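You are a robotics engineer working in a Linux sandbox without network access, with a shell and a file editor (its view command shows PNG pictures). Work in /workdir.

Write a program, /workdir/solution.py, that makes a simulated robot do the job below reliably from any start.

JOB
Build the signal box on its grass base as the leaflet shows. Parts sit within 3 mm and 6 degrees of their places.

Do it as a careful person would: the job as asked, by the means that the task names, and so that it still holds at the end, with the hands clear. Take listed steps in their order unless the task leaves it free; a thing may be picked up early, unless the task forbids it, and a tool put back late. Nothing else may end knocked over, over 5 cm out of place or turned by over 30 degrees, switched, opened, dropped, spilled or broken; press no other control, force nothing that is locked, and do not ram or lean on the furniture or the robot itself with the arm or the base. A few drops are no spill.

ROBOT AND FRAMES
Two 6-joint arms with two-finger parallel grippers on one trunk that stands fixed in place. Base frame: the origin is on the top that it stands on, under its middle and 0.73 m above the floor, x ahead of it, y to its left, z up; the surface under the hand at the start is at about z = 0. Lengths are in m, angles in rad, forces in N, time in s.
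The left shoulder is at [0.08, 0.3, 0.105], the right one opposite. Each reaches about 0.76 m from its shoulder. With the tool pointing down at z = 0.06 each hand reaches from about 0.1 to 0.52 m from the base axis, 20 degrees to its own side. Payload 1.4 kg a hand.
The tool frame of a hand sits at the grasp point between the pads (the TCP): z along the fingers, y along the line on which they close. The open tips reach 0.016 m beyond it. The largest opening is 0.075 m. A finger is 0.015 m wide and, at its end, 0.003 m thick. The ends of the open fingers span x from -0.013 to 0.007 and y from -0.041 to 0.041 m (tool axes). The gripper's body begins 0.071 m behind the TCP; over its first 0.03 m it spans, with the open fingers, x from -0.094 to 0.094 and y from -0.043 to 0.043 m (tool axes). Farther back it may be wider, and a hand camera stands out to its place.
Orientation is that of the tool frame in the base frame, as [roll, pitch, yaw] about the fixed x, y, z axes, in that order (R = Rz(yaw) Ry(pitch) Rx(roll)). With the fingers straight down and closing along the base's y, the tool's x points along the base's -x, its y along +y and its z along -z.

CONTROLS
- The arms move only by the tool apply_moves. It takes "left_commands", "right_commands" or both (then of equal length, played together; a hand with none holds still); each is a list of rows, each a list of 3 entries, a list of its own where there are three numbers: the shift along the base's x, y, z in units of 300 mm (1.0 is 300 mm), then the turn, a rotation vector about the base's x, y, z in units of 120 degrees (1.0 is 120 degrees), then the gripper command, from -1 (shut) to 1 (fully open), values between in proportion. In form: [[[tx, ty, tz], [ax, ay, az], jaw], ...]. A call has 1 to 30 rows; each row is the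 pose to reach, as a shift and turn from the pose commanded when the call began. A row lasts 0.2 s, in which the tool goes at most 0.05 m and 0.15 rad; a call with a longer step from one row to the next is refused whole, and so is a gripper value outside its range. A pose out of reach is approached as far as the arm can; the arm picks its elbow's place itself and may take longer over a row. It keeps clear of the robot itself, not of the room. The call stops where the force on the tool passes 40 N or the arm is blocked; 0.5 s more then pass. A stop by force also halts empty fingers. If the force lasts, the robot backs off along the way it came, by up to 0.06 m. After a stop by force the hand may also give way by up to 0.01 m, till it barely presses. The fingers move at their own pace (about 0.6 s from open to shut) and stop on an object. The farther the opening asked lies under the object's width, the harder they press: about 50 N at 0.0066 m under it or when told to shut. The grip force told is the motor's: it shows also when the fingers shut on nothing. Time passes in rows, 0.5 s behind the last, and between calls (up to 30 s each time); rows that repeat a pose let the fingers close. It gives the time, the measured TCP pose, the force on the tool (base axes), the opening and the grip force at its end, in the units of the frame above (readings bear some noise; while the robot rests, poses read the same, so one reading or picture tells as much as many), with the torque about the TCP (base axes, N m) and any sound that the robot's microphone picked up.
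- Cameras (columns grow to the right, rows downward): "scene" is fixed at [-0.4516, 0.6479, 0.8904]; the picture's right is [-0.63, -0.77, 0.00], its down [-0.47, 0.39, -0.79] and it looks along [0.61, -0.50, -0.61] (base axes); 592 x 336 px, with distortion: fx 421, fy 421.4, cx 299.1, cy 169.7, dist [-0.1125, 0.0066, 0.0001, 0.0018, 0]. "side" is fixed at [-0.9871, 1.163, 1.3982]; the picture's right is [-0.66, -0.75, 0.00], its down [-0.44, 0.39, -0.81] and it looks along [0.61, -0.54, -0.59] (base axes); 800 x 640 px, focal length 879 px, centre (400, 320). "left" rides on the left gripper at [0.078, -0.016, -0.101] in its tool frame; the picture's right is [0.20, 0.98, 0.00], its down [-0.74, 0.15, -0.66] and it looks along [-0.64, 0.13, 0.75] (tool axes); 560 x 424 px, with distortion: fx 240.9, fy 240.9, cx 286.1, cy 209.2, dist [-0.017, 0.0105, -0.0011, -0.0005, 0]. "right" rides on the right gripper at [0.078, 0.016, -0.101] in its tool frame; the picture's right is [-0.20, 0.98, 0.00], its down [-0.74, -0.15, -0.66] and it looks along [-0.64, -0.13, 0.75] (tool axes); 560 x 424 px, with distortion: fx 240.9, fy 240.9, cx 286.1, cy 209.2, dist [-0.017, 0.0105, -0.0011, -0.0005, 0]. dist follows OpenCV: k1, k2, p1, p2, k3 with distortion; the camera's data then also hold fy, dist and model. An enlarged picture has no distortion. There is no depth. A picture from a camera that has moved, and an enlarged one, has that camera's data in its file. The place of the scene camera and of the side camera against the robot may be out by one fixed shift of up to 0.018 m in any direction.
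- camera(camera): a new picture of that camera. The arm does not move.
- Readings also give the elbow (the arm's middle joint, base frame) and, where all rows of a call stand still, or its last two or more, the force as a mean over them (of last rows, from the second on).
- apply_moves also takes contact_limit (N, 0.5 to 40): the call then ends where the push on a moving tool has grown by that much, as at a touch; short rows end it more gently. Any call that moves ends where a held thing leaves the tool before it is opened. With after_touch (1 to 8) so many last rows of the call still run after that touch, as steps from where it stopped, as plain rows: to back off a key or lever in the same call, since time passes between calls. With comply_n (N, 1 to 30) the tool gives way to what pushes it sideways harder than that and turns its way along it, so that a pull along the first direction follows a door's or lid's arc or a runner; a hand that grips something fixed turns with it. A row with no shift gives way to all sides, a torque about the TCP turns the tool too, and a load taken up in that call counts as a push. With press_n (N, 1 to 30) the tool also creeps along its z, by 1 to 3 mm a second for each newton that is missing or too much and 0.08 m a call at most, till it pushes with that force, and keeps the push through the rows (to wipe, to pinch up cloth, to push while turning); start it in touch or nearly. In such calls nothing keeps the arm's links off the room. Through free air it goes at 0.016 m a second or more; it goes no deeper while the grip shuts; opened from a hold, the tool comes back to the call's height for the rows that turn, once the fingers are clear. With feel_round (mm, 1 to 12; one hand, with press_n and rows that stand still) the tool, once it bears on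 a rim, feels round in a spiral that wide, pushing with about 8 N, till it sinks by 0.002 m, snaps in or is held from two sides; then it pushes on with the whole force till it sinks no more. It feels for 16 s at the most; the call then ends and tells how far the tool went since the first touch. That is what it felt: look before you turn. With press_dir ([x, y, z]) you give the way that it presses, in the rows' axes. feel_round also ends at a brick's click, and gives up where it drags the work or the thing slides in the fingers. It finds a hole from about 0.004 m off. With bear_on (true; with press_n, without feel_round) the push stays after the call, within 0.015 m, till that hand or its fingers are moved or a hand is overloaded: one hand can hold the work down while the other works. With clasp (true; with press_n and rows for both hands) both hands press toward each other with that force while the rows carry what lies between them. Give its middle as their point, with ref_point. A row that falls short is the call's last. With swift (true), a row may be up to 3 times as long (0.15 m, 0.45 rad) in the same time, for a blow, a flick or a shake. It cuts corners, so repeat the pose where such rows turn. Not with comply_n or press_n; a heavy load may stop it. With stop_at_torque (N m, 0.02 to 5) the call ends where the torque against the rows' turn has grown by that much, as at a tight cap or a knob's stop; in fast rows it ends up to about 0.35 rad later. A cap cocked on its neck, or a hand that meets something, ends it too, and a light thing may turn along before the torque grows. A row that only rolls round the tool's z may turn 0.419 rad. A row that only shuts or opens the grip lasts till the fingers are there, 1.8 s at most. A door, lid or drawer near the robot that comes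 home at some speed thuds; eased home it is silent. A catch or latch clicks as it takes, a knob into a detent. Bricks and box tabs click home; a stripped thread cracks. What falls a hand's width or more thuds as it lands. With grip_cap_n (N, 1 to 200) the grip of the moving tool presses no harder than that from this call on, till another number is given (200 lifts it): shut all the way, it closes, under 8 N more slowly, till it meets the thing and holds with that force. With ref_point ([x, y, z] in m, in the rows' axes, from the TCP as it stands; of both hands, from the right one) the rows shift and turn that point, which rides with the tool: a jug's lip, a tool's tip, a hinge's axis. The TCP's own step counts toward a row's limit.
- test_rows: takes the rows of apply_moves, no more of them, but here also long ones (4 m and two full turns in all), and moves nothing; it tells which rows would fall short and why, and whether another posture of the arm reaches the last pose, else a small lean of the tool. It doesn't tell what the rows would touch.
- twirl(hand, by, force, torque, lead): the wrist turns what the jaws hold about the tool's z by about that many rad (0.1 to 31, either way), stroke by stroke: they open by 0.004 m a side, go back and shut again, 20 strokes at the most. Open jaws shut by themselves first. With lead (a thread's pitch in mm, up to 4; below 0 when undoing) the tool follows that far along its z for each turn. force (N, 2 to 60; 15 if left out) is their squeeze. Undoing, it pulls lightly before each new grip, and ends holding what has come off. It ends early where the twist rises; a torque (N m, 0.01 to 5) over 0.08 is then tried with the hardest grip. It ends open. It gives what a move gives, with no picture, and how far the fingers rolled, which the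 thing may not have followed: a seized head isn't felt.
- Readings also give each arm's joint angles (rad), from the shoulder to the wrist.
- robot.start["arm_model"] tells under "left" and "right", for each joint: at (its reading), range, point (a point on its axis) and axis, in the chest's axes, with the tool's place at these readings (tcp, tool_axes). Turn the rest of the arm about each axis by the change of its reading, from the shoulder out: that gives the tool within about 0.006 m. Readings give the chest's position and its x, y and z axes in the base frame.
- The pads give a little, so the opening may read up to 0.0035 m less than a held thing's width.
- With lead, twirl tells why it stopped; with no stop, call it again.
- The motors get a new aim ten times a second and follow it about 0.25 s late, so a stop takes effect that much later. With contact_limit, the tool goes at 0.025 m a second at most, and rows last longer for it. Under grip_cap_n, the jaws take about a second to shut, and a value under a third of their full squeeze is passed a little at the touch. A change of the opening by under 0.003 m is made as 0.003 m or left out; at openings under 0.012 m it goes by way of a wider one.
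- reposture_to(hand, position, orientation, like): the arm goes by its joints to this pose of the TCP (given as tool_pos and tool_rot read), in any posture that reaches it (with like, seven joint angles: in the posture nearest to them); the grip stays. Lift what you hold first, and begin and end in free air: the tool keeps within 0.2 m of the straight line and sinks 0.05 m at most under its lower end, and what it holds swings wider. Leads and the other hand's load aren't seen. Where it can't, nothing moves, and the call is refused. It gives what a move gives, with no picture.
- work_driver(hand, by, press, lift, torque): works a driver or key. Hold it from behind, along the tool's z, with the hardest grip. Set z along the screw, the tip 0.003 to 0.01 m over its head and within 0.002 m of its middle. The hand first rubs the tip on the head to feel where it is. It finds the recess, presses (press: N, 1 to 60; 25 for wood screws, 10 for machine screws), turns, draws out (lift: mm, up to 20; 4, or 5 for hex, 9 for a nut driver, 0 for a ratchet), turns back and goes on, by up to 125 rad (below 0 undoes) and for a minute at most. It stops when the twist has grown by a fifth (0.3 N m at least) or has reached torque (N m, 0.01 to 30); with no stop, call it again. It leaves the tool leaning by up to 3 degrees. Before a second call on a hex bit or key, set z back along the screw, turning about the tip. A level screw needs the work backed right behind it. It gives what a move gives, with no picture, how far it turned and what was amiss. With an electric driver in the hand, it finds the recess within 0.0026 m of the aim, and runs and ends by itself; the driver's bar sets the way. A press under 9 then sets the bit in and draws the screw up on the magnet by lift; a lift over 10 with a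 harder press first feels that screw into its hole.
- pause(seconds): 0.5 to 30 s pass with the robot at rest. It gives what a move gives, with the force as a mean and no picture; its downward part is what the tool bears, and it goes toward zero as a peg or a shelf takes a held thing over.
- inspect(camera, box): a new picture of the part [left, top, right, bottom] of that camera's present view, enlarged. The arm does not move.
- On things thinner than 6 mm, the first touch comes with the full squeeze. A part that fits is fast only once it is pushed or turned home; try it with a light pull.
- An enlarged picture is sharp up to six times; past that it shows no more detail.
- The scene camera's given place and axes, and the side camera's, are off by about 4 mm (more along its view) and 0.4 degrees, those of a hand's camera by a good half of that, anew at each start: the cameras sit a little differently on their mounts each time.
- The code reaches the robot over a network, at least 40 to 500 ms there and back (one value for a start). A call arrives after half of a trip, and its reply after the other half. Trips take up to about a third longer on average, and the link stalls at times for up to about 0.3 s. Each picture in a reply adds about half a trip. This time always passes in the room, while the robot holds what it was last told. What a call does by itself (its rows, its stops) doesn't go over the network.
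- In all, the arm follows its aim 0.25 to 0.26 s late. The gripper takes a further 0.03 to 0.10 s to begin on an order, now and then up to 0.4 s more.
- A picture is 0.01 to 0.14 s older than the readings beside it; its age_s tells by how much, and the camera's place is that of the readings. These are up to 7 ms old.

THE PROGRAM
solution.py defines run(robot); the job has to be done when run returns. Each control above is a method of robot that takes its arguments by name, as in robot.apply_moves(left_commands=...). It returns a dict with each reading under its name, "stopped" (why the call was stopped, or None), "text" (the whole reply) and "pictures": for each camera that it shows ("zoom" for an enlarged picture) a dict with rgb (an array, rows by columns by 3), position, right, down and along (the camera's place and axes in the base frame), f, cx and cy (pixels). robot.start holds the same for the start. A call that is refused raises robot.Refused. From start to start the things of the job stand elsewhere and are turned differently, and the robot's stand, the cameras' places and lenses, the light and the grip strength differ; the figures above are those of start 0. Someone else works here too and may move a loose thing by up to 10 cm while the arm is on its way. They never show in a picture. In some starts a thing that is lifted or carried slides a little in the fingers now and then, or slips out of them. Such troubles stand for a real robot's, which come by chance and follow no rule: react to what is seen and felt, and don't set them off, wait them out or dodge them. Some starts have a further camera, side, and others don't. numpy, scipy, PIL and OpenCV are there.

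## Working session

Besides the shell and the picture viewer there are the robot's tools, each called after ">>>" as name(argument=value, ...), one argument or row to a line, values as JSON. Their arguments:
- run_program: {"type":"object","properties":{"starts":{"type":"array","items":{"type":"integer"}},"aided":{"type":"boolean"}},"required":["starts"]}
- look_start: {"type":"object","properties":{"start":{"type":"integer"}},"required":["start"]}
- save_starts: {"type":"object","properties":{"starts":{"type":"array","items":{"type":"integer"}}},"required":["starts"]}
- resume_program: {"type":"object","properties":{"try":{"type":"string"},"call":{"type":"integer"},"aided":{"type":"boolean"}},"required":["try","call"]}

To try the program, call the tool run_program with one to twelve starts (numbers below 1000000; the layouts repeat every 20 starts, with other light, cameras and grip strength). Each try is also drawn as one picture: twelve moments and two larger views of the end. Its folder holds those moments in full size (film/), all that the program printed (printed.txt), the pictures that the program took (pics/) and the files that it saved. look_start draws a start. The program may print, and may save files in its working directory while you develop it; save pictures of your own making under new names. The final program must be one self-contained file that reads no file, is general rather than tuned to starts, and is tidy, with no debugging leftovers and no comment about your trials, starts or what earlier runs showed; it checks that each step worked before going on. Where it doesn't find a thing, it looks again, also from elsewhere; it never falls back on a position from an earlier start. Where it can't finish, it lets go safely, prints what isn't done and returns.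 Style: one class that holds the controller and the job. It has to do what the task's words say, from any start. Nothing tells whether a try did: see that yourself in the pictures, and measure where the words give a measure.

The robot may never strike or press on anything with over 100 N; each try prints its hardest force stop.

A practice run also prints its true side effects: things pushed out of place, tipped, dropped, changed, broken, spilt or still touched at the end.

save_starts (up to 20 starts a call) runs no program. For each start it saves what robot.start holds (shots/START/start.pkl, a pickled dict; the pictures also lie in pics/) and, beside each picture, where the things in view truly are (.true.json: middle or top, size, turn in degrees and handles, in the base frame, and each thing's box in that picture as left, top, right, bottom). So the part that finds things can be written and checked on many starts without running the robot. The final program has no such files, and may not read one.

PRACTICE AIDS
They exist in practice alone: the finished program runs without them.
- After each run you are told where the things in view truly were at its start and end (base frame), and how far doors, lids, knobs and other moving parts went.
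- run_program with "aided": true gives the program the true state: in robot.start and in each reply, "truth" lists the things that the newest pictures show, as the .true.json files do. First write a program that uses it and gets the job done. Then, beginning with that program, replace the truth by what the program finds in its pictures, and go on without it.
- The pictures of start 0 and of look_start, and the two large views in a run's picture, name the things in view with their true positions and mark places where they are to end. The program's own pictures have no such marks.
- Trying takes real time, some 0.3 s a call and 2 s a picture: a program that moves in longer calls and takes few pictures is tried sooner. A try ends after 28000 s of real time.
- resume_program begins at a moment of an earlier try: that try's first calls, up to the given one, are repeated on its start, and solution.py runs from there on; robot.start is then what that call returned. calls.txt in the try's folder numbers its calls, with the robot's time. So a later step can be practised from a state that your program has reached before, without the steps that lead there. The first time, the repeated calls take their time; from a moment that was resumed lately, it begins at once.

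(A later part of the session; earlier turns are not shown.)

```bash
cd /workdir; cat src/f_job.py | sed -n 1,520p
```

```text
# ---------------------------------------------------------------- the job

BACK_WALL = 0.68              # how far ahead the arms may go at the most
SURE = 0.5                    # the share of a thing's edges that must fit for it to count as seen
STRADDLE = (0.014, 0.009, 0.006)    # how much wider than a part the fingers open to take it, as the room allows
RELEASE = (0.009, 0.006)            # the same, to let it go
WITHDRAWAL = pose(np.outer((0, 15, 35, 80), (0, 0, -MM)))    # a hand's way to and from a part that the other holds
BENCH = (-0.84, 0.32)         # how far the bench goes to each side of the wall board
BOARDS = {"wall board": ("window wall", "short wall", "floor", "levers"), "roof board": ("roof", "cabin", "stairs")}
SEARCH_ORDER = ("base", "roof", "cabin", "floor", "window wall", "long wall", "stairs", "door wall", "short wall",
                "levers", "chimney", "butt", "stove")


class Builder:
    """Builds the signal box. A step that goes wrong raises RuntimeError, and the part is tried afresh."""

    def __init__(self, robot):
        self.robot, self.reading = robot, dict(robot.start)
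        self.rng = np.random.default_rng(0)
        self.table = paint_table()
        self.kit = make_kit()
        self.things = {**self.kit, **make_furniture()}
        self.lost = set(self.things) - {"feet"}
        self.grasps = lru_cache(None)(lambda name: grasps_of(self.kit[name]))
        self.misses = dict.fromkeys(self.kit, 0)
        self.undone, self.setbacks, self.stopovers = list(self.kit)[1:], 0, 0
        self.width, self.poor_grip = dict.fromkeys(HANDS, 0), False
        self.q = {hand: joints_for(inv(SHOULDER[hand]) @ self.read(hand)) for hand in HANDS}
        self.jaw = dict.fromkeys(HANDS, WIDEST)
        self.errors = {hand: USUAL_ERRORS.copy() for hand in HANDS}
        self.lens = robot.start["pictures"]
        self.mount = {hand: inv(self.read(hand)) @ prepare(self.lens[hand]).told for hand in HANDS}
        self.pose = {**{EYE[hand]: self.mount[hand] for hand in HANDS}, **dict.fromkeys(self.things, np.eye(4))}
        self.parent = {**{EYE[hand]: hand for hand in HANDS}, **dict.fromkeys(self.things)}
        blocks = {**dict.fromkeys(HANDS, np.diag(ARM_DEVIATIONS ** 2)), **dict.fromkeys(EYE.values(), spread(1.5, 0.25)),
                  **dict.fromkeys(self.things, np.zeros((6, 6)))}
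        ends = np.cumsum([len(block) for block in blocks.values()])
        self.slot = {key: slice(end - len(blocks[key]), end) for key, end in zip(blocks, ends)}
        self.cov = block_diag(*blocks.values())
        self.views, self.failed, self.answers = [], [], {}
        self.ground, self.front, self.sides = 0.09, 0.5, (-0.41, 0.6)

    # ---- what is where: one Kalman filter over the arms' errors, the cameras' mounts and the things

    def read(self, hand):
        return pose(self.reading[hand + "_tool_pos"], Rotation.from_euler("xyz", self.reading[hand + "_tool_rot"]).as_rotvec())

    def known(self):
        return [name for name in self.things if not self.lost & {name, self.parent[name]}]

    def where(self, key):
        if key in HANDS:
            return true_links(key, self.q[key], self.errors[key])[-1]
        return np.eye(4) if key is None else self.where(self.parent[key]) @ self.pose[key]

    def locate(self, key):
        """The pose of a hand, camera or thing, and how it changes with the filter's state."""
        J = np.zeros((6, len(self.cov)))
        if key in HANDS:
            tools = true_links(key, self.q[key], self.errors[key] + 1e-5 * np.eye(25, 24, -1))[:, -1]
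            J[:, self.slot[key]] = (inv(tools[0]) @ tools[1:])[:, [0, 1, 2, 2, 0, 1], [3, 3, 3, 1, 2, 0]].T / 1e-5
        elif key is not None:
            J = adjoint(inv(self.pose[key])) @ self.locate(self.parent[key])[1]
            J[:, self.slot[key]] += np.eye(6)
        return self.where(key), J

    def relate(self, viewer, key):
        """Like locate, as seen from another hand, camera or thing."""
        (A, JA), (B, JB) = self.locate(viewer), self.locate(key)
        return inv(A) @ B, JB - adjoint(inv(B) @ A) @ JA

    def assume(self, name, T, covariance):
        slot = self.slot[name]
        self.pose[name], self.parent[name] = T, None
        self.lost.discard(name)
        self.cov[slot], self.cov[:, slot] = 0, 0
        self.cov[slot, slot] = covariance

    def attach(self, name, parent):
        """From now on the thing moves with that hand or thing, or with nothing."""
        change = np.eye(len(self.cov))
        self.pose[name], change[self.slot[name]] = self.relate(parent, name)
        self.parent[name], self.cov = parent, change @ self.cov @ change.T

    def loosen(self, name, covariance):
        self.cov[self.slot[name], self.slot[name]] += covariance

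    def doubt(self, name):
        """How a thing may have shifted unnoticed: in the fingers, in its seat or on the table."""
        if self.parent[name] in HANDS:
            return about(inv(self.pose[name]) @ at(z=8), spread((5, 0.3, 5), (0.7, 8, 0.7)))
        middle = pose(self.things[name].middle, twist_of(inv(self.where(name)))[3:])
        if self.parent[name] is None:
            return about(middle, spread((6, 6, 0.5), (0.5, 0.5, 5)))
        return about(middle, spread(1.5, 2) if name in self.undone else spread(0.6, (0.2, 0.2, 0.6)))

    def correct(self, viewer, name, seen, information):
        """Takes in a measured pose of a thing, given with its information."""
        total = np.zeros(len(self.cov))
        for _ in range(2):
            T, H = self.relate(viewer, name)
            gain = self.cov @ H.T @ np.linalg.solve(np.eye(6) + information @ H @ self.cov @ H.T, information)
            step = gain @ (twist_of(inv(T) @ seen) + H @ total) - total
            total += step
            for hand in HANDS:
                self.errors[hand] += step[self.slot[hand]]
            for key in self.pose:
                self.pose[key] = self.pose[key] @ nudge(step[self.slot[key]])
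        self.cov -= gain @ H @ self.cov
        self.cov = (self.cov + self.cov.T) / 2

    def posture(self, joints):
        """Notes the arms' joint readings; a joint's play is forgotten as it turns."""
        for hand, q in joints.items():
            kept = np.exp(-np.maximum(np.abs(q - self.q[hand]) - 3e-4, 0) / 0.3)
            play = np.arange(len(self.cov))[self.slot[hand]][18:]
            self.errors[hand][18:] *= kept
            self.cov[play] *= kept[:, None]
            self.cov[:, play] *= kept
            self.cov[play, play] += (1 - kept ** 2) * PLAY ** 2
            self.q[hand] = q

    # ---- looking

    def snap(self, hand, window=None):
        """A picture from a hand's camera: all of it, or a window enlarged."""
        if window is None:
            view = prepare(self.robot.camera(camera=hand)["pictures"][hand])
        else:
            view = prepare(self.robot.inspect(camera=hand, box=[int(v) for v in window])["pictures"]["zoom"])
        self.posture({hand: joints_for(inv(SHOULDER[hand]) @ view.told @ inv(self.mount[hand]))})
        view.hand, view.table, view.q = hand, self.table, dict(self.q)
        view.grippers = {h: gripper(h, round(self.reading[h + "_opening"] / MM)) for h in HANDS}
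        arms = np.concatenate([self.arm_balls(h, self.q[h])[:14 if h != hand else 9] for h in HANDS] + [MAST])
        rays, mask = coarse_rays(view)
        view.arms = mask(blocked(carry(inv(self.where(EYE[hand])), arms[:, :3]), arms[:, 3], rays))
        return view

    def window(self, hand, points):
        """The part of a hand camera's picture that holds some points."""
        lens = self.lens[hand]
        size, seen = np.array(lens["rgb"].shape[1::-1]), carry(inv(self.where(EYE[hand])), points)
        px = np.clip(seen[:, :2] / np.maximum(seen[:, 2:], MM) * lens["f"] + (lens["cx"], lens["cy"]), 0, size)
        span = size * np.clip(((np.ptp(px, axis=0) + 24) / size).max(), 1 / 6, 0.75)
        corner = np.clip((px.min(0) + px.max(0) - span) / 2, 0, size - span)
        return *corner, *(corner + span)

    def scene(self, view, without=None):
        """All that is known, as the view's camera should see it."""
        camera = inv(self.where(EYE[view.hand]))
        return ([(self.things[name], camera @ self.where(name)) for name in self.known() if name != without]
                + [(view.grippers[hand], camera @ self.where(hand)) for hand in HANDS])

    def measure(self, view, name):
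        """Fits a known thing to a view and learns from it. True if it is there, False if not, None if the view can't tell."""
        thing, eye, others = self.things[name], EYE[view.hand], self.scene(view, name)
        T, H = self.relate(eye, name)
        edge = outline(view, [(thing, T)] + others, [1.3, 3], 300)
        if (due := edge.contrast.sum()) < 16:
            return None
        noise = about(pose(thing.middle, twist_of(inv(T))[3:]), spread((0.25, 0.25, 0.3 + 0.1 * view.f / norm(edge.px.std(0))), 0.15))
        prior = H @ self.cov @ H.T + noise
        fit = align(view, [(thing, T)] + others, prior, self.rng)
        if not fit or fit.quality < 0.65:
            wider = align(view, [(thing, T)] + others, prior + self.doubt(name), self.rng)
            fit = wider if wider and wider.quality > (fit.quality + 0.12 if fit else 0) else fit
        if not fit or fit.quality < SURE:
            return False if due > 40 and (not fit or fit.quality < 0.3) else None
        information = np.linalg.solve(np.eye(6) + 0.3 * fit.information @ noise, 0.3 * fit.information)
        miss = twist_of(inv(T) @ fit.pose)
        if miss @ np.linalg.solve(np.eye(6) + information @ H @ self.cov @ H.T, information) @ miss > 25:
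            self.loosen(name, self.doubt(name))
        self.correct(eye, name, fit.pose, information)
        return True

    def observe(self, hand, points=None):
        """Takes a picture, of all or round some points, and measures the parts in it. Returns those that it shows."""
        view = self.snap(hand, None if points is None else self.window(hand, points))
        shown = []
        for name in filter(self.kit.__contains__, self.known()):
            there = self.measure(view, name)
            if there is not None:
                self.misses[name] = 0 if there else self.misses[name] + 1
            if there:
                shown.append(name)
        return shown

    def recall(self, view):
        """Notes, from all that has been learnt since, where a kept view was taken and what stood round it."""
        self.posture(view.q)
        view.camera = self.where(EYE[view.hand])
        view.around = self.scene(view)

    def likeness(self, name, T, views, most, lean):
        """Refines a guess at a part's pose in the views that show it best. Returns the share of its edges that fit, and the pose."""
        thing = self.things[name]
        riders = [(self.things[rider], self.pose[rider]) for rider in self.kit if self.parent[rider] == name]

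        def scene(view):
            return [(shape, inv(view.camera) @ T @ P) for shape, P in [(thing, np.eye(4))] + riders] + view.around

        middle = pose(thing.middle, twist_of(inv(T))[3:])
        prior, slack = about(middle, spread(3, (lean, lean, 6))), about(middle, spread(2, 2.5 if name == "base" else 0.7))
        counts = np.array([outline(view, scene(view), [1.3, 3], 2000).contrast.sum() for view in views])
        fitting, due = 0, 20
        for i in np.argsort(-counts)[:min(most, (counts >= 12).sum())]:
            fit = align(views[i], scene(views[i]), prior + slack, self.rng)
            weights = np.where(fit.edge.contrast, 1, 0.5) if fit else np.ones(counts[i])
            fitting, due = fitting + (weights @ fit.fits if fit else 0), due + weights.sum()
            if fit and fit.quality > 0.4:
                information = np.linalg.solve(np.eye(6) + fit.information @ slack, fit.information)
                prior = inv(inv(prior) + information)
                T = T @ nudge(prior @ information @ twist_of(inv(T) @ views[i].camera @ fit.pose))
        return fitting / due, T

    def fits_in(self, name, T):
        """Whether a part could be at a pose without being inside another."""
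        points = carry(T, self.things[name].skin.points[:200])
        return all((nearness(self.things[other].solid, carry(inv(self.where(other)), points)) < MM).mean() < 0.35
                   for other in self.known() if other in self.kit)

    def search(self, name, views, fallen):
        """How well a part fits the views at best, on any side and anywhere, and its pose there. One that has fallen may lean or lie on others."""
        thing = self.things[name]
        ways = [(0.13, 0), (0.13, 0.5)] if fallen else [(0.018, 0)]
        found = [self.likeness(name, T, views, 2, 0.5 + 12 * lean) for rest in thing.rests for highest, lean in ways
                 for T in [T for T in guesses(thing, rest, views, self.rng, highest, lean) if self.fits_in(name, T)][:4]]
        found = [T for _, T in sorted(found, key=lambda entry: -entry[0])[:2]]
        found += [T @ turn for T in found[:1 + (not fallen)] for turn in thing.half_turns[2 * (not fallen):]
                  if apart(thing, turn, thing.twins).min() > MM]
        found += [self.where(name), self.seats(name)[0]] if fallen else []
        found = [self.likeness(name, T, views, 6, 0.5 + 2 * fallen) for T in found]
        return max([entry for entry in found if self.fits_in(name, entry[1])], default=(0, None),
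                   key=lambda entry: entry[0] + 0.2 * min(entry[1][2, 2], 0))

    def adopt(self, name, T, views, fallen=False):
        """Takes a pose for a part's and refines it, and the arms' errors with it, in the views."""
        thing, lean = self.things[name], 3 if fallen else 0.7
        if name == "base":
            T = level_poses(np.r_[T[:2, 3], 0, np.arctan2(T[1, 0], T[0, 0])])
        doubt = spread((30, 30, 0.3), (0.1, 0.1, 10)) if name == "base" else spread(4, (lean, lean, 0.2 / norm(thing.half)))
        self.assume(name, T, about(pose(thing.middle, twist_of(inv(T))[3:]), doubt))
        self.misses[name] = 0
        for view in views:
            self.posture(view.q)
            self.measure(view, name)
        self.take({})

    def uncover(self, fallen=False):
        """Works out what in the kept views isn't known yet; what has fallen may lie on the other parts."""
        for view in self.views:
            self.recall(view)
            bearers = [self.things[name] for name in (self.kit if fallen else ())] + [self.things["wall board"]]
            bearing = [any(shape is bearer for bearer in bearers) for shape, _ in view.around]
            account(view, *([entry for entry, bears in zip(view.around, bearing) if bears == side] for side in (False, True)), self.sides)
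        self.take({})

    def find(self, names, least, fallen=False):
        """Searches the kept views for those of some parts that are lost. Returns the likely places of any that aren't found."""
        hints, news = [], True
< truncated lines 263-266 >
...llen)
            news = likeness > least
            if news:
                self.adopt(name, T, self.views, fallen)
            elif likeness > 0.25:
                hints.append(carry(T, self.things[name].middle[None])[0])
        return hints

    def blind_spot(self, tried):
        """The middle of the area of the bench that the kept views show worst, apart from those tried."""
        points = self.rng.uniform((0.08, self.sides[0] + 0.06, 0.015), (FRONT - 0.03, self.sides[1] - 0.06, 0.015), (1500, 3))
        seen = 1.0 * (norm(points[:, None, :2] - np.reshape(tried, (-1, 3))[:, :2]) < 0.1).sum(1)
        for name in self.known():
            seen += 9 * (nearness(self.things[name].solid, carry(inv(self.where(name)), points)) < 4 * MM)
        for view in self.views:
            px = pixels(view, carry(inv(view.camera), points))
            seen += coverage(view.camera, points)[0] * within(view, px) * view.free[pixel_index(view, px)]
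        return points[np.argmax((norm(points[:, None] - points) < 0.07) @ np.exp(-1.5 * seen))]

    def seek(self, names, hints, fallen=False):
        """Looks for parts till all are found: closely where they seem to be, and where the bench hasn't been seen."""
        tried = []
        for attempt in range(10):
            if not self.lost & set(names):
                return
            fresh = [hint for hint in hints if (norm(np.reshape(tried, (-1, 3)) - hint) < 0.03).sum() < 2]
            for middle in fresh:
                self.study(middle, 0.04)
            tried += fresh
            for _ in range(2 * bool(attempt or not fresh)):
                tried.append(self.blind_spot(tried))
                self.study(tried[-1], 0.07)
            hints = self.find(names, max(0.6 - 0.025 * attempt, 0.45), fallen)
        if self.lost & set(names):
            raise RuntimeError("can't find the " + ", ".join(self.lost & set(names)))

    def study(self, middle, half):
        """Looks at a place from two sides, with the nearer hand, or rather with one that is free."""
        hand = "left" if middle[1] > 0.03 + 0.2 * (bool(self.load("left")) - bool(self.load("right"))) else "right"
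        self.park(OTHER[hand])
        for _ in range(2):
            self.scout(hand, middle, (half, half))
        self.uncover()

    def merits(self, name):
        """How well the kept views bear out each way round that a part may be, and its pose that way. In doubt, it is the right way up."""
        thing = self.things[name]
        scores, poses = map(np.array, zip(*(self.likeness(name, self.where(name) @ way, self.views, 6, 2) for way in thing.ways)))
        fits = [align(view, [(thing, inv(view.camera) @ poses[0])] + view.around, about(pose(thing.middle), spread(3, 1)), self.rng) for view in self.views]
        for marks, weight in ((paintwork, 0.1), (mortar, 6)):
            votes = [marks(view, thing, fit.pose @ thing.ways) for view, fit in zip(self.views, fits) if fit and fit.quality > SURE]
            scores += weight * np.concatenate(votes + [np.zeros((len(poses), 50))], 1).mean(1)
        return scores + 0.02 * poses[:, 2, 2], poses

    def tell_ends(self, name):
        """Finds out, by close looks from all round, which way round a part is that looks nearly the same in several."""
        thing, self.views = self.things[name], []
        if len(thing.ways) > 1:
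            for _ in range(3):
                self.study(carry(self.where(name), thing.middle[None])[0], max(thing.half[0], 0.02))
            self.lost.add(name)
            self.uncover()
            scores, poses = self.merits(name)
            self.adopt(name, poses[scores.argmax()], self.views, fallen=True)

    def find_panel(self, name, near):
        self.lost.add(name)
        self.uncover()
        self.assume(name, panel_near(self.things[name], near, self.views, self.rng), 0)

    def survey(self):
        """Looks over the bench, tunes both arms on the base, and finds the leaflet, the parts and their boards."""
        self.lost = set(self.things) - {"feet"}
        for hand in HANDS:
            self.park(hand)
        for hand in HANDS:
            side = np.sign(SHOULDER[hand][1, 3])
            for middle, half in [((0.3, 0), (0.1, 0.12))] * 2 + [((0.3, 0.23 * side), (0.21, 0.32))] * 5 + [((0.54, 0.2 * side), (0.04, 0.2))]:
                self.scout(hand, middle, half)
            self.park(hand)
        self.discover()

    def discover(self):
        self.uncover()
        self.views.sort(key=lambda view: -(view.free & (self.table[view.cells.ravel(), PAINT["grass"]] > 1)).sum() / view.f ** 2)
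        for view in self.views[:6]:
            likeness, T = self.search("base", [view], False)
            if likeness > SURE:
                self.adopt("base", T, self.views)
                break
        self.find_panel("leaflet", (0.52, self.where("base")[1, 3]))
        self.lost.add("base")
        self.find(self.kit, 0.6)
        for board, names in BOARDS.items():
            self.seek(names, self.find(names, 0.6))
            self.find_panel(board, np.mean([self.where(name)[:3, 3] for name in names], 0))
            self.sides = self.where("wall board")[1, 3] + np.array(BENCH)
        self.seek(self.kit, self.find(self.kit, 0.6))
        for name in self.kit:
            if name in ("cabin", "roof") or self.where(name)[2, 2] < 0.5:
                self.tell_ends(name)
        self.ground, self.front = 0, BACK_WALL

    def refind(self, name):
        """Looks anew for a part that isn't where it was, with the arms kept above it."""
        last, fallen = self.where(name), name != "base"
        tallest = max(carry(self.where(n), self.things[n].box)[:, 2].max() for n in self.kit if name in (n, self.parent[n]))
        self.attach(name, None)
        self.lost.add(name)
        self.views, self.ground = [], min(tallest, 0.11)
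        for _ in range(2):
            self.study(last[:3, 3], 0.11)
        self.seek([name], self.find([name], 0.6, fallen), fallen)
        self.tell_ends(name)
        self.ground = 0
        if fallen and self.seated(name):
            self.attach(name, "base")

    # ---- moving

    def solve(self, hand, tools):
        """The joint readings at which the tool truly has these poses."""
        errors = self.errors[hand]
        q = joints_for(inv(SHOULDER[hand] @ nudge(errors[:6])) @ tools)
        return q - bend(q - errors[6:12], errors)

    def load(self, hand):
        return next((name for name in self.known() if self.parent[name] == hand), None)

    def arm_balls(self, hand, q):
        return balls(true_links(hand, q, self.errors[hand]))

    def room(self, hand, q, opening=None, others=None, without=None, daring=0):
        """The clearance of an arm, and of what it holds, at several joint readings; daring brings the hand nearer to the robot itself."""
        frames = true_links(hand, q, self.errors[hand])
        tools, spheres, load = frames[:, -1], balls(frames), self.load(hand)
        movers = [(gripper(hand, round((opening or self.reading[hand + "_opening"]) / MM)), tools)]
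        if load and load != without:
            movers.append((self.things[load].solid, tools @ self.pose[load]))
        middles, radii = spheres[:, 4:14, :3], spheres[0, 4:14, 3]
        others = self.arm_balls(OTHER[hand], self.q[OTHER[hand]]) if others is None else others
        gaps = [ball_gap(spheres[:, 2:], np.r_[others, MAST]) - 0.01, ball_gap(spheres[:, 14:17], spheres[:, 2:6]) + 0.01,
                norm(carry(tools, CAMERA_BODY[hand]) - spheres[:, 2:6, :3]).min(1) - 0.064 + daring, outreach(q) - 0.04]
        for points, radius in [(middles, radii)] + [(carry(poses, shape.corners.reshape(-1, 3) if shape is not movers[0][0] else shape.probes), 0)
                                                    for shape, poses in movers]:
            x, y, z = np.moveaxis(points, -1, 0)
            fences = [z - self.ground, 0.9 * (np.minimum(self.front + 0.4 * z, BACK_WALL) - x), y - self.sides[0] - 0.03, self.sides[1] + 0.15 - y]
            gaps.append((np.min(fences, 0) - radius).min(1))
        for name in self.known():
            if name not in (load, without):
                solid, T = self.things[name].solid, self.where(name)
                gaps += [gap(shape, poses, solid, T) + daring * (name == "feet") for shape, poses in movers]
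                gaps.append((nearness(solid, carry(inv(T), middles)) - radii).min(1))
        return np.min(gaps, 0)

    def take(self, reply):
        self.reading.update(reply)
        self.posture({hand: joints_for(inv(SHOULDER[hand]) @ self.read(hand)) for hand in HANDS})

    def rows(self, hand, start, poses):
        return {hand + "_commands": [[((T[:3, 3] - start[:3, 3]) / 0.3).tolist(), (twist_of(T @ inv(start))[3:] / (120 * DEG)).tolist(),
                                      2 * self.jaw[hand] / WIDEST - 1] for T in poses]}

    def admitted(self, hand, q, opening):
        """Asks the robot, once, whether it would keep clear of itself at a joint reading; it judges by the fingers as they stand."""
        key = hand, *q.round(3)
        if key not in self.answers:
            if self.jaw[hand] != opening:
                self.set_jaw(hand, opening)
            way = SHOULDER[hand] @ links(np.linspace(self.q[hand], q, 7)[1:])[:, -1]
            self.answers[key] = "no clear posture" not in self.robot.test_rows(**self.rows(hand, self.read(hand), way))["text"]
        return self.answers[key]

    def play(self, hand, poses, **options):
        """Runs through tool poses as they are read; True if a touch that was felt for has ended it.
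        Each call starts from the pose reached, which makes up for the soft joints."""
        for first in range(0, len(poses), 30):
            start = poses[first - 1] if first else self.read(hand)
            self.take(self.robot.apply_moves(**self.rows(hand, start, poses[first:first + 30]), **options))
            for holder in filter(self.load, HANDS):
                if self.jaw[holder] == 0 and not self.holds(holder):
                    raise RuntimeError(f"the {self.load(holder)} has slipped out of the fingers")
            if self.reading["stopped"] and not options:
                raise RuntimeError(f"the {hand} arm was stopped: {self.reading['stopped']}")
            if self.reading["stopped"]:
                return True
        return False

    def follow(self, hand, path, pace, **options):
        """Runs along joint readings, easing in and out, at no more than the given way in each row."""
        tools = links(path)[:, -1]
        turns = Rotation.from_matrix(tools[1:, :3, :3] @ tools[:-1, :3, :3].transpose(0, 2, 1)).magnitude()
        way = np.r_[0, np.cumsum(np.maximum(norm(np.diff(tools[:, :3, 3], axis=0)) / pace, turns / 0.13) + 1e-9)]
        share = np.linspace(0, 1, int(1.5 * way[-1]) + 2)[1:]
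        q = np.stack([np.interp(way[-1] * share ** 2 * (3 - 2 * share), way, angles) for angles in path.T], 1)
        return self.play(hand, SHOULDER[hand] @ links(np.r_[q, q[-1:], q[-1:]])[:, -1], **options)

    def travel(self, hand, goal):
        """Goes by the joints to a posture, over or round whatever is in the way: detours are tried, and the best is bettered."""
        ends = np.array([self.q[hand], goal])
        clear, least, best = self.room(hand, ends), np.inf, None
        for attempt in range(500):
            if attempt < 10 or attempt % 3 == 0:
                stops = ends + self.rng.normal(size=(2, 6)) * min(attempt / 150, 0.6) + np.array([0, -1, 0, 0.5, 0, 0]) * (attempt % 10) / 16
            else:
                stops = best + self.rng.normal(size=(2, 6)) * self.rng.choice((0.04, 0.1, 0.25))
            corners = [ends[0], *np.clip(stops, LIMITS[0] + 0.03, LIMITS[1] - 0.03), goal]
            path = np.concatenate([np.linspace(a, b, 2 + int(norm((b - a) * (3, 3, 2, 2, 1, 1)) / 0.15)) for a, b in zip(corners, corners[1:])])
            tips = links(path)[:, -1, :3, 3]
            easing = 1 / (1 + (attempt / 250) ** 2)
            needed = np.minimum(0.004 + 0.016 * easing, (clear + 0.15 * easing * norm(tips[:, None] - tips[[0, -1]])).min(1))
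            lack = needed - 0.002 - self.room(hand, path)
            if lack.max() < 0:
                return self.follow(hand, path, 0.025 if self.load(hand) else 0.04)
            if (cost := norm(np.maximum(lack, 0)) + 5e-5 * len(path)) < least:
                least, best = cost, stops
        raise RuntimeError(f"the {hand} arm has no free way")

    def vantages(self, hand, points, near, far):
        """Joint readings at which the hand's camera looks at some of these points, and its poses there."""
        count = 6000
        turns = Rotation.from_euler("ZYZ", self.rng.uniform((0, 105, 0), (360, 175, 360), (count, 3)), degrees=True)
        cameras = (pose(self.rng.choice(points, count), turns.as_rotvec())
                   @ pose(np.outer(self.rng.uniform(near, far, count), (0, 0, -1)), self.rng.uniform((-0.45, -0.35, 0), (-0.25, 0.35, 0), (count, 3))))
        q = self.solve(hand, cameras @ inv(self.pose[EYE[hand]]))
        good = np.flatnonzero(leeway(q) > 0.08)[:400]
        return q[good], cameras[good]

    def scout(self, hand, middle, half):
        """Takes pictures that show as much of an area as can be from a new side, and keeps them for searching."""
        points = middle[:2] + self.rng.uniform(-1, 1, (200, 2)) * half
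        points = np.c_[np.clip(points, (0.06, self.sides[0] - 0.1), (FRONT, self.sides[1])), np.full(200, 0.02)]
        q, cameras = self.vantages(hand, points, 0.2, 0.38)
        shown, sights = coverage(cameras, points)
        shown *= nearness(self.things["feet"], points + np.array([-0.02, 0.03, 0.07, 0.12])[:, None, None, None] * sights).min(0) > 0
        novelty = np.ones(shown.shape)
        for view in self.views:
            shown_before, sights_before = coverage(view.told, points)
            novelty *= np.sqrt(1 - shown_before * np.maximum(0.4, 1 - norm(sights - sights_before)) + 1e-3)
        merit = (shown * novelty).sum(1) * np.interp(self.room(hand, q), (0.003, 0.025), (0, 1)) ** 6
        if merit.any():
            self.travel(hand, q[merit.argmax()])
            windows = [self.window(hand, points)] if max(half) < 0.07 else [(0, 0, 300, 225), (260, 0, 560, 225)]
            self.views += [self.snap(hand, window) for window in windows]

    def reach(self, hand, *targets, pace=0.01, **options):
        """Goes straight through true tool poses."""
        stops = [self.where(hand), *targets]
        path = self.solve(hand, np.concatenate([a @ nudge(np.linspace(0, 1, 8)[:, None] * twist_of(inv(a) @ b)) for a, b in zip(stops, stops[1:])]))
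        if leeway(path[-1]) < -0.02:
            raise RuntimeError(f"a pose is out of the {hand} arm's reach")
        return self.follow(hand, path, pace, **options)

    def stray(self, hand, target):
        """How far the fingertips, or the corners of what they hold, are to the side of where a tool pose has them."""
```

```bash
cd /workdir; sed -n 260,268p src/f_job.py; sed -n 520,760p src/f_job.py
```

```text
    def find(self, names, least, fallen=False):
        """Searches the kept views for those of some parts that are lost. Returns the likely places of any that aren't found."""
        hints, news = [], True
        for name in sorted(self.lost & set(names), key=SEARCH_ORDER.index):
            if news:
                self.uncover(fallen)
            likeness, T = self.search(name, self.views, fallen)
            news = likeness > least
            if news:
        """How far the fingertips, or the corners of what they hold, are to the side of where a tool pose has them."""
        load = self.load(hand)
        points = carry(self.pose[load], self.things[load].box) if load else np.array([(0, y, 0.016) for y in both(0.02)])
        misses = carry(self.where(hand), points) - carry(target, points)
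        return norm(misses * (1, 1, 0.25)).max()

    def settle(self, hand, target, tolerance):
        """Comes down to a true tool pose, again if it is missed: the joints' friction then acts alike each time."""
        for attempt in range(4):
            self.reach(hand, raised(target, self.ceiling(hand, target, 0.012)), target, pace=0.004)
            if self.stray(hand, target) < tolerance * (1 + attempt / 3):
                return

    def ceiling(self, hand, tool, height):
        """How much of a height the tool can rise from a pose."""
        heights = np.linspace(0, height, 11)
        return heights[np.cumprod(leeway(self.solve(hand, raised(tool, heights))) > 0).sum() - 1] if leeway(self.solve(hand, tool)) > 0 else 0

    def rise(self, hand, height):
        tool = self.where(hand)
        height = self.ceiling(hand, tool, height)
        self.reach(hand, raised(tool, np.clip(0.055 - tool[2, 3], 0, min(height, 0.02))), off_foot(raised(tool, height)), pace=0.007)

    def park(self, hand, coming=()):
        """Draws an arm back, out of the other's way, also at joint readings that this is about to have."""
        side, other = np.sign(SHOULDER[hand][1, 3]), OTHER[hand]
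        rests = np.array([(swing * side, *bends, 1.3, 0, 0) for bends in ((-0.45, 1.6), (-0.7, 1.5)) for swing in (0.1, -0.1, 0.5, 0.9)])
        room = self.room(hand, rests, others=self.arm_balls(other, np.array([self.q[other], *coming])).reshape(-1, 4))
        rest = rests[np.argmax(np.minimum(room, 0.025))]
        if np.abs(self.q[hand] - rest).max() > 0.1:
            self.travel(hand, rest)

    def set_jaw(self, hand, opening):
        self.jaw[hand] = float(np.clip(opening, 0, WIDEST))
        self.play(hand, [self.read(hand)] * 3)

    # ---- planning

    def seats(self, name):
        thing = self.things[name]
        return self.where(thing.on) @ thing.place @ thing.twins

    def drift(self, name, T):
        """How far a part at a pose is to the side of its place on the base."""
        place, middle = np.eye(4), np.r_[self.kit[name].middle, 1]
        while name != "base":
            place, name = self.kit[name].place @ place, self.kit[name].on
        return ((T - self.where("base") @ place) @ middle)[:3] * (1, 1, 0)

    def aim(self, name, plan):
        """Where a plan puts its part down; in a seat, the play is used to make up for the drift of the parts below."""
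        if plan.spot is not None:
            return plan.spot
        seat = self.seats(name)[plan.goal]
        return pose(-0.5 * MM * np.tanh(self.drift(name, seat) / MM)) @ seat

    def spots(self, name):
        """Free places on the table or on a board at which a part can be set down to be taken anew."""
        thing, count = self.things[name], 1500
        up, rests = self.where(name)[2, :3], [] if name.endswith("wall") else [np.eye(4)]
        if len(thing.rests) > 1 and (up[2] < 0.9 or not rests):
            rests.append(max((thing.rests[1:, None] @ thing.twins).reshape(-1, 4, 4), key=lambda rest: rest[2, :3] @ up))
        rests = np.array([raised(rest, -carry(rest, thing.solid.probes)[:, 2].min()) for rest in rests])
        poses = level_poses(self.rng.uniform((0.15, -0.4, 0, -np.pi), (0.47, 0.4, 0, np.pi), (count, 4))) @ self.rng.choice(rests, count)
        on = {board: (np.abs(carry(inv(self.where(board)) @ poses, thing.box)[..., :2]) < self.things[board].half[:2] - 0.015).all((1, 2))
              for board in ("wall board", "roof board")}
        poses = raised(poses, 8 * MM * (on["wall board"] | on["roof board"]))
        free = ~cramped(poses)
        for other in set(self.known()) - {name}:
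            free &= gap(thing.solid, raised(poses, 0.015 * on.get(other, 0)), self.things[other].solid, self.where(other)) > 0.012
        return poses[free][:120]

    def strain(self, hand, tools, lift):
        """A quick cost of tool poses that are reached from above: their lean, and the joints' nearness to their limits."""
        flat = tools.reshape(-1, 4, 4)
        cost = np.full(len(flat), np.inf)
        i = np.flatnonzero(flat[:, 2, 2] < 0.02)
        slack = np.minimum(leeway(self.solve(hand, flat[i])), leeway(self.solve(hand, raised(flat[i], lift))))
        i, slack = i[slack > 0.03], slack[slack > 0.03]
        above = (flat[i, 2, :3] @ gripper(hand, 30).probes.T).min(1) + flat[i, 2, 3] > 1.5 * MM
        cost[i] = np.where(above, (np.arccos(-flat[i, 2, 2].clip(-1)) / 0.6) ** 2 + (np.maximum(0.25 - slack, 0) / 0.15) ** 2, np.inf)
        return cost.reshape(tools.shape[:-2])

    def tightness(self, hand, tool, width, gaps, lift, without):
        """The cost of too little room at a tool pose and above it, and the opening that leaves the most."""
        q, options = self.solve(hand, raised(tool, np.array([0, 0.25, 0.5, 1]) * lift)), []
        least = -2 * MM if self.load(hand) else max(0.8 - 0.5 * self.setbacks, -1) * MM
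        close = cramped(at(x=-20) @ tool) and not self.load(hand)
        daring = 0.01 * (close and cramped(tool) and self.setbacks > 0)
        for extra in gaps[-1:] if daring else gaps:
            room = self.room(hand, q, width + extra, MAST, without, daring).min()
            cost = sum((max(0, 4 * MM - clearance) / (2 * MM)) ** 2 for clearance in (room, extra / 2))
            options.append((cost if room > least else np.inf, width + extra))
            if not least - (extra - gaps[-1]) / 2 < room < 4 * MM:
                break
        cost, opening = min(options)
        barred = close and cost < np.inf and not all(self.admitted(hand, angles, opening) for angles in q[[0, 2, 3]])
        return np.inf if barred else cost, opening

    def headroom(self, name, T):
        """How far a part is lifted from a pose, or starts above it."""
        near_seat = apart(self.things[name], T, self.seats(name)).min() < 0.06
        return 0.02 + self.things[name].entry if near_seat else 0.022 if cramped(T) else 0.04

    def qualms(self, hand, tools):
        """The cost of tool poses that are like those at which the hand has failed to take a part."""
        return sum(4 * np.exp(-((tools - tool)[:, :3] ** 2 * (4, 4, 4, 1e4)).sum((1, 2))) for by, tool in self.failed if by == hand)

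    def takings(self, name, source):
        """A part's grasps, widths, costs and skews. After a setback others come first; near a foot, narrow ones shifted away from it."""
        tools, widths, costs = self.grasps(name)
        varied = cramped(source) and self.setbacks > 0
        shifts, skews = np.random.default_rng(self.setbacks).uniform((3 * MM, -0.35), (5 * MM, 0.35), (len(costs), 2)).T * varied
        costs = costs + self.rng.exponential(0.4 * self.setbacks + 1e-3, len(costs)) + (skews / 0.3) ** 2 + varied * widths / MM
        return tools @ pose(np.outer(shifts * np.sign((source @ tools)[:, 0, 0]), (1, 0, 0))), widths, costs, skews

    def transfer(self, name, source, goals, extra=0):
        """The best hand, grasp and goal for one move of a part; with no source, it is held already."""
        if source is None:
            hands, tools, widths = [self.parent[name]], inv(self.pose[name])[None], [self.width[self.parent[name]]]
            costs = skews = np.zeros(1)
        else:
            hands, (tools, widths, costs, skews) = HANDS, self.takings(name, source)
            starts = source @ tools @ askew(skews)
        lift, options = self.headroom(name, goals[0]), []
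        for hand in hands:
            picks = costs if source is None else costs + self.strain(hand, starts, self.headroom(name, source)) + self.qualms(hand, starts)
            usable = np.flatnonzero(picks < np.inf)
            totals = picks[usable, None] + self.strain(hand, goals @ tools[usable, None], lift) + extra
            for g, row in zip(usable, totals):
                options += [(row[goal], hand, g, goal) for goal in np.argsort(row)[:4 if source is not None else 40] if row[goal] < np.inf]
        best, at_source = SimpleNamespace(cost=np.inf), {}
        for cost, hand, g, goal in sorted(options)[:2500]:
            if cost > best.cost - 0.2:
                break
            if (hand, g) not in at_source:
                at_source[hand, g] = (0, None) if source is None else self.tightness(
                    hand, starts[g], widths[g], STRADDLE, self.headroom(name, source), None)
            picking, straddle = at_source[hand, g]
            if cost + picking < best.cost:
                putting, release = self.tightness(hand, goals[goal] @ tools[g], widths[g], RELEASE, lift, name)
                if cost + picking + putting < best.cost:
                    best = SimpleNamespace(cost=cost + picking + putting, hand=hand, grasp=tools[g], skew=skews[g], width=widths[g],
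                                           straddle=straddle, release=release, goal=goal, spot=None, meeting=None)
        return best

    def plan(self, name):
        """The next move on the best way to a part's seat: straight there, to a spot where it is taken anew, or to the other hand."""
        source = None if self.parent[name] in HANDS else self.where(name)
        best = self.transfer(name, source, self.seats(name))
        best.cost += 20 * (source is None and self.poor_grip)
        if best.cost > (15 if source is None else 9):
            best = self.stopover(name, source, best)
        if best.cost > 50:
            best = min(best, self.passing(name), key=lambda option: option.cost)
        if best.cost == np.inf:
            raise RuntimeError(f"no way to take the {name} to its place")
        return best

    def stopover(self, name, source, best):
        """Betters a plan by one that sets the part down first. Likely spots are tried first, then any; even a poor one is a fresh start."""
        spots, (tools, _, costs) = self.spots(name), self.grasps(name)
        onward, lying = np.full(len(spots), 15.0), spots[:, 2, 2] < 0.5
        for hand in HANDS:
            seating = costs + self.strain(hand, self.seats(name) @ tools[:, None], self.headroom(name, self.seats(name)[0])).min(1)
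            usable = np.argsort(seating + 6 * spots[:, 2, :3] @ tools[:, :3, 2].T)[:, :300]
            onward = np.minimum(onward, (seating[usable] + self.strain(hand, spots[:, None] @ tools[usable], 0.04)).min(1))
        for attempt in range(30):
            some = self.rng.permutation(len(spots))[:max(len(spots) // (attempt + 1), 6)]
            first = self.transfer(name, source, spots[some], onward[some])
            if first.cost < best.cost:
                spot = some[first.goal]
                first.spot = spots[spot]
                first.cost += self.imagine(name, first.spot, spots[~lying]) - onward[spot] + 2 + 4 * self.stopovers * lying[spot]
                onward[spot] = np.inf
                best = min(best, first, key=lambda option: option.cost)
            if not 1.5 * (attempt + 1) < best.cost < np.inf:
                break
        return best

    def imagine(self, name, T, uprights):
        """About what it would cost to seat a part from another pose; if it lies there, it may be stood on an upright spot first."""
        now = self.pose[name], self.parent[name]
        self.pose[name], self.parent[name] = T, None
        cost = self.transfer(name, T, self.seats(name)).cost
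        if cost > 20 and T[2, 2] < 0.5 and len(uprights):
            cost = min(cost, self.transfer(name, T, uprights).cost + 10)
        self.pose[name], self.parent[name] = now
        return min(cost, 100)

    def choices(self, name, hand, poses, gaps, without):
        """A mixed choice of the grasps in which a hand can have a part at one of some poses."""
        (tools, widths, costs), lift, found = self.grasps(name), self.headroom(name, poses[0]), []
        strains = self.strain(hand, poses @ tools[:, None], lift)
        goals = (strains + self.rng.exponential(5, strains.shape)).argmin(1)
        costs = costs + strains[np.arange(len(goals)), goals]
        for g in np.argsort(costs + self.rng.exponential(8, len(costs)))[:min(80, np.isfinite(costs).sum())]:
            tight, opening = self.tightness(hand, poses[goals[g]] @ tools[g], widths[g], gaps, lift, without)
            found.append(SimpleNamespace(cost=costs[g] + tight, hand=hand, grasp=tools[g], skew=0, width=widths[g], straddle=opening, meeting=None))
        return found

    def passing(self, name):
        """The next move of the best way to a part's seat on which one hand passes it to the other."""
        holder, pairs = self.parent[name], []
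        for giver in [holder] if holder in HANDS else HANDS:
            firsts = ([SimpleNamespace(cost=0, hand=giver, grasp=inv(self.pose[name]), width=self.width[giver])] if holder in HANDS
                      else self.choices(name, giver, self.where(name)[None], STRADDLE, None))
            seconds = self.choices(name, OTHER[giver], self.seats(name), RELEASE, name)
            pairs += [(first, second) for first in firsts for second in seconds if first.cost + second.cost < np.inf]
        for first, second in sorted(pairs, key=lambda pair: pair[0].cost + pair[1].cost):
            if all(gap(gripper(a.hand, round((a.width + extra) / MM), 4 * MM), a.grasp @ WITHDRAWAL,
                       gripper(b.hand, round(b.width / MM), 4 * MM), b.grasp).min() > (2 if holder in HANDS else 4) * MM
                   for a, b, extra in ((first, second, 0), (first, second, STRADDLE[0]), (second, first, STRADDLE[0]))):
                second.meeting = self.meeting(first, second)
                if second.meeting is not None:
                    plan = second if holder in HANDS else first
                    plan.cost = first.cost + second.cost + 40
                    return plan
        return SimpleNamespace(cost=np.inf)

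    def meeting(self, *grips):
        """A pose in free air at which both hands can hold a part in their grasps, if there is one."""
        poses = pose(self.rng.uniform((0.22, -0.2, 0.15), (0.45, 0.2, 0.3), (8000, 3)), Rotation.random(8000, self.rng).as_rotvec())
        q = {grip.hand: self.solve(grip.hand, poses[:, None] @ grip.grasp @ WITHDRAWAL[[0, -1]]) for grip in grips}
        ease = np.minimum(*(leeway(q[hand]).min(1) for hand in HANDS))
        for i in np.argsort(-ease)[:min(25, (ease > 0.1).sum())]:
            if all(self.room(hand, q[hand][i], others=self.arm_balls(OTHER[hand], q[OTHER[hand]][i, 0])[:14]).min() > 0.01 for hand in HANDS):
                return poses[i]
        return None

    def station(self, hand, name, goal):
        """Takes the other hand's camera to where it best sees the held part go in."""
        watcher, thing = OTHER[hand], self.things[name]
        tools = raised(goal @ inv(self.pose[name]), np.array([0, thing.entry, self.headroom(name, goal)]))
        worker = self.arm_balls(hand, np.r_[self.solve(hand, tools), [self.q[hand]]])
        points = carry(raised(goal, np.array([0, thing.entry])), self.rng.choice(thing.edge.points, 40)).reshape(-1, 3)
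        q, cameras = self.vantages(watcher, points, 0.16, 0.45)
        free = np.flatnonzero(self.room(watcher, q, others=worker.reshape(-1, 4)) > 0.03)[:60]
        scene = [(self.things[n].solid, self.where(n)) for n in self.known() if n != name] + [(gripper(hand, round(self.width[hand] / MM)), tools[1])]
        own = (tools[1] @ self.pose[EYE[hand]])[:3, 3] - points.mean(0)
        merits = []
```

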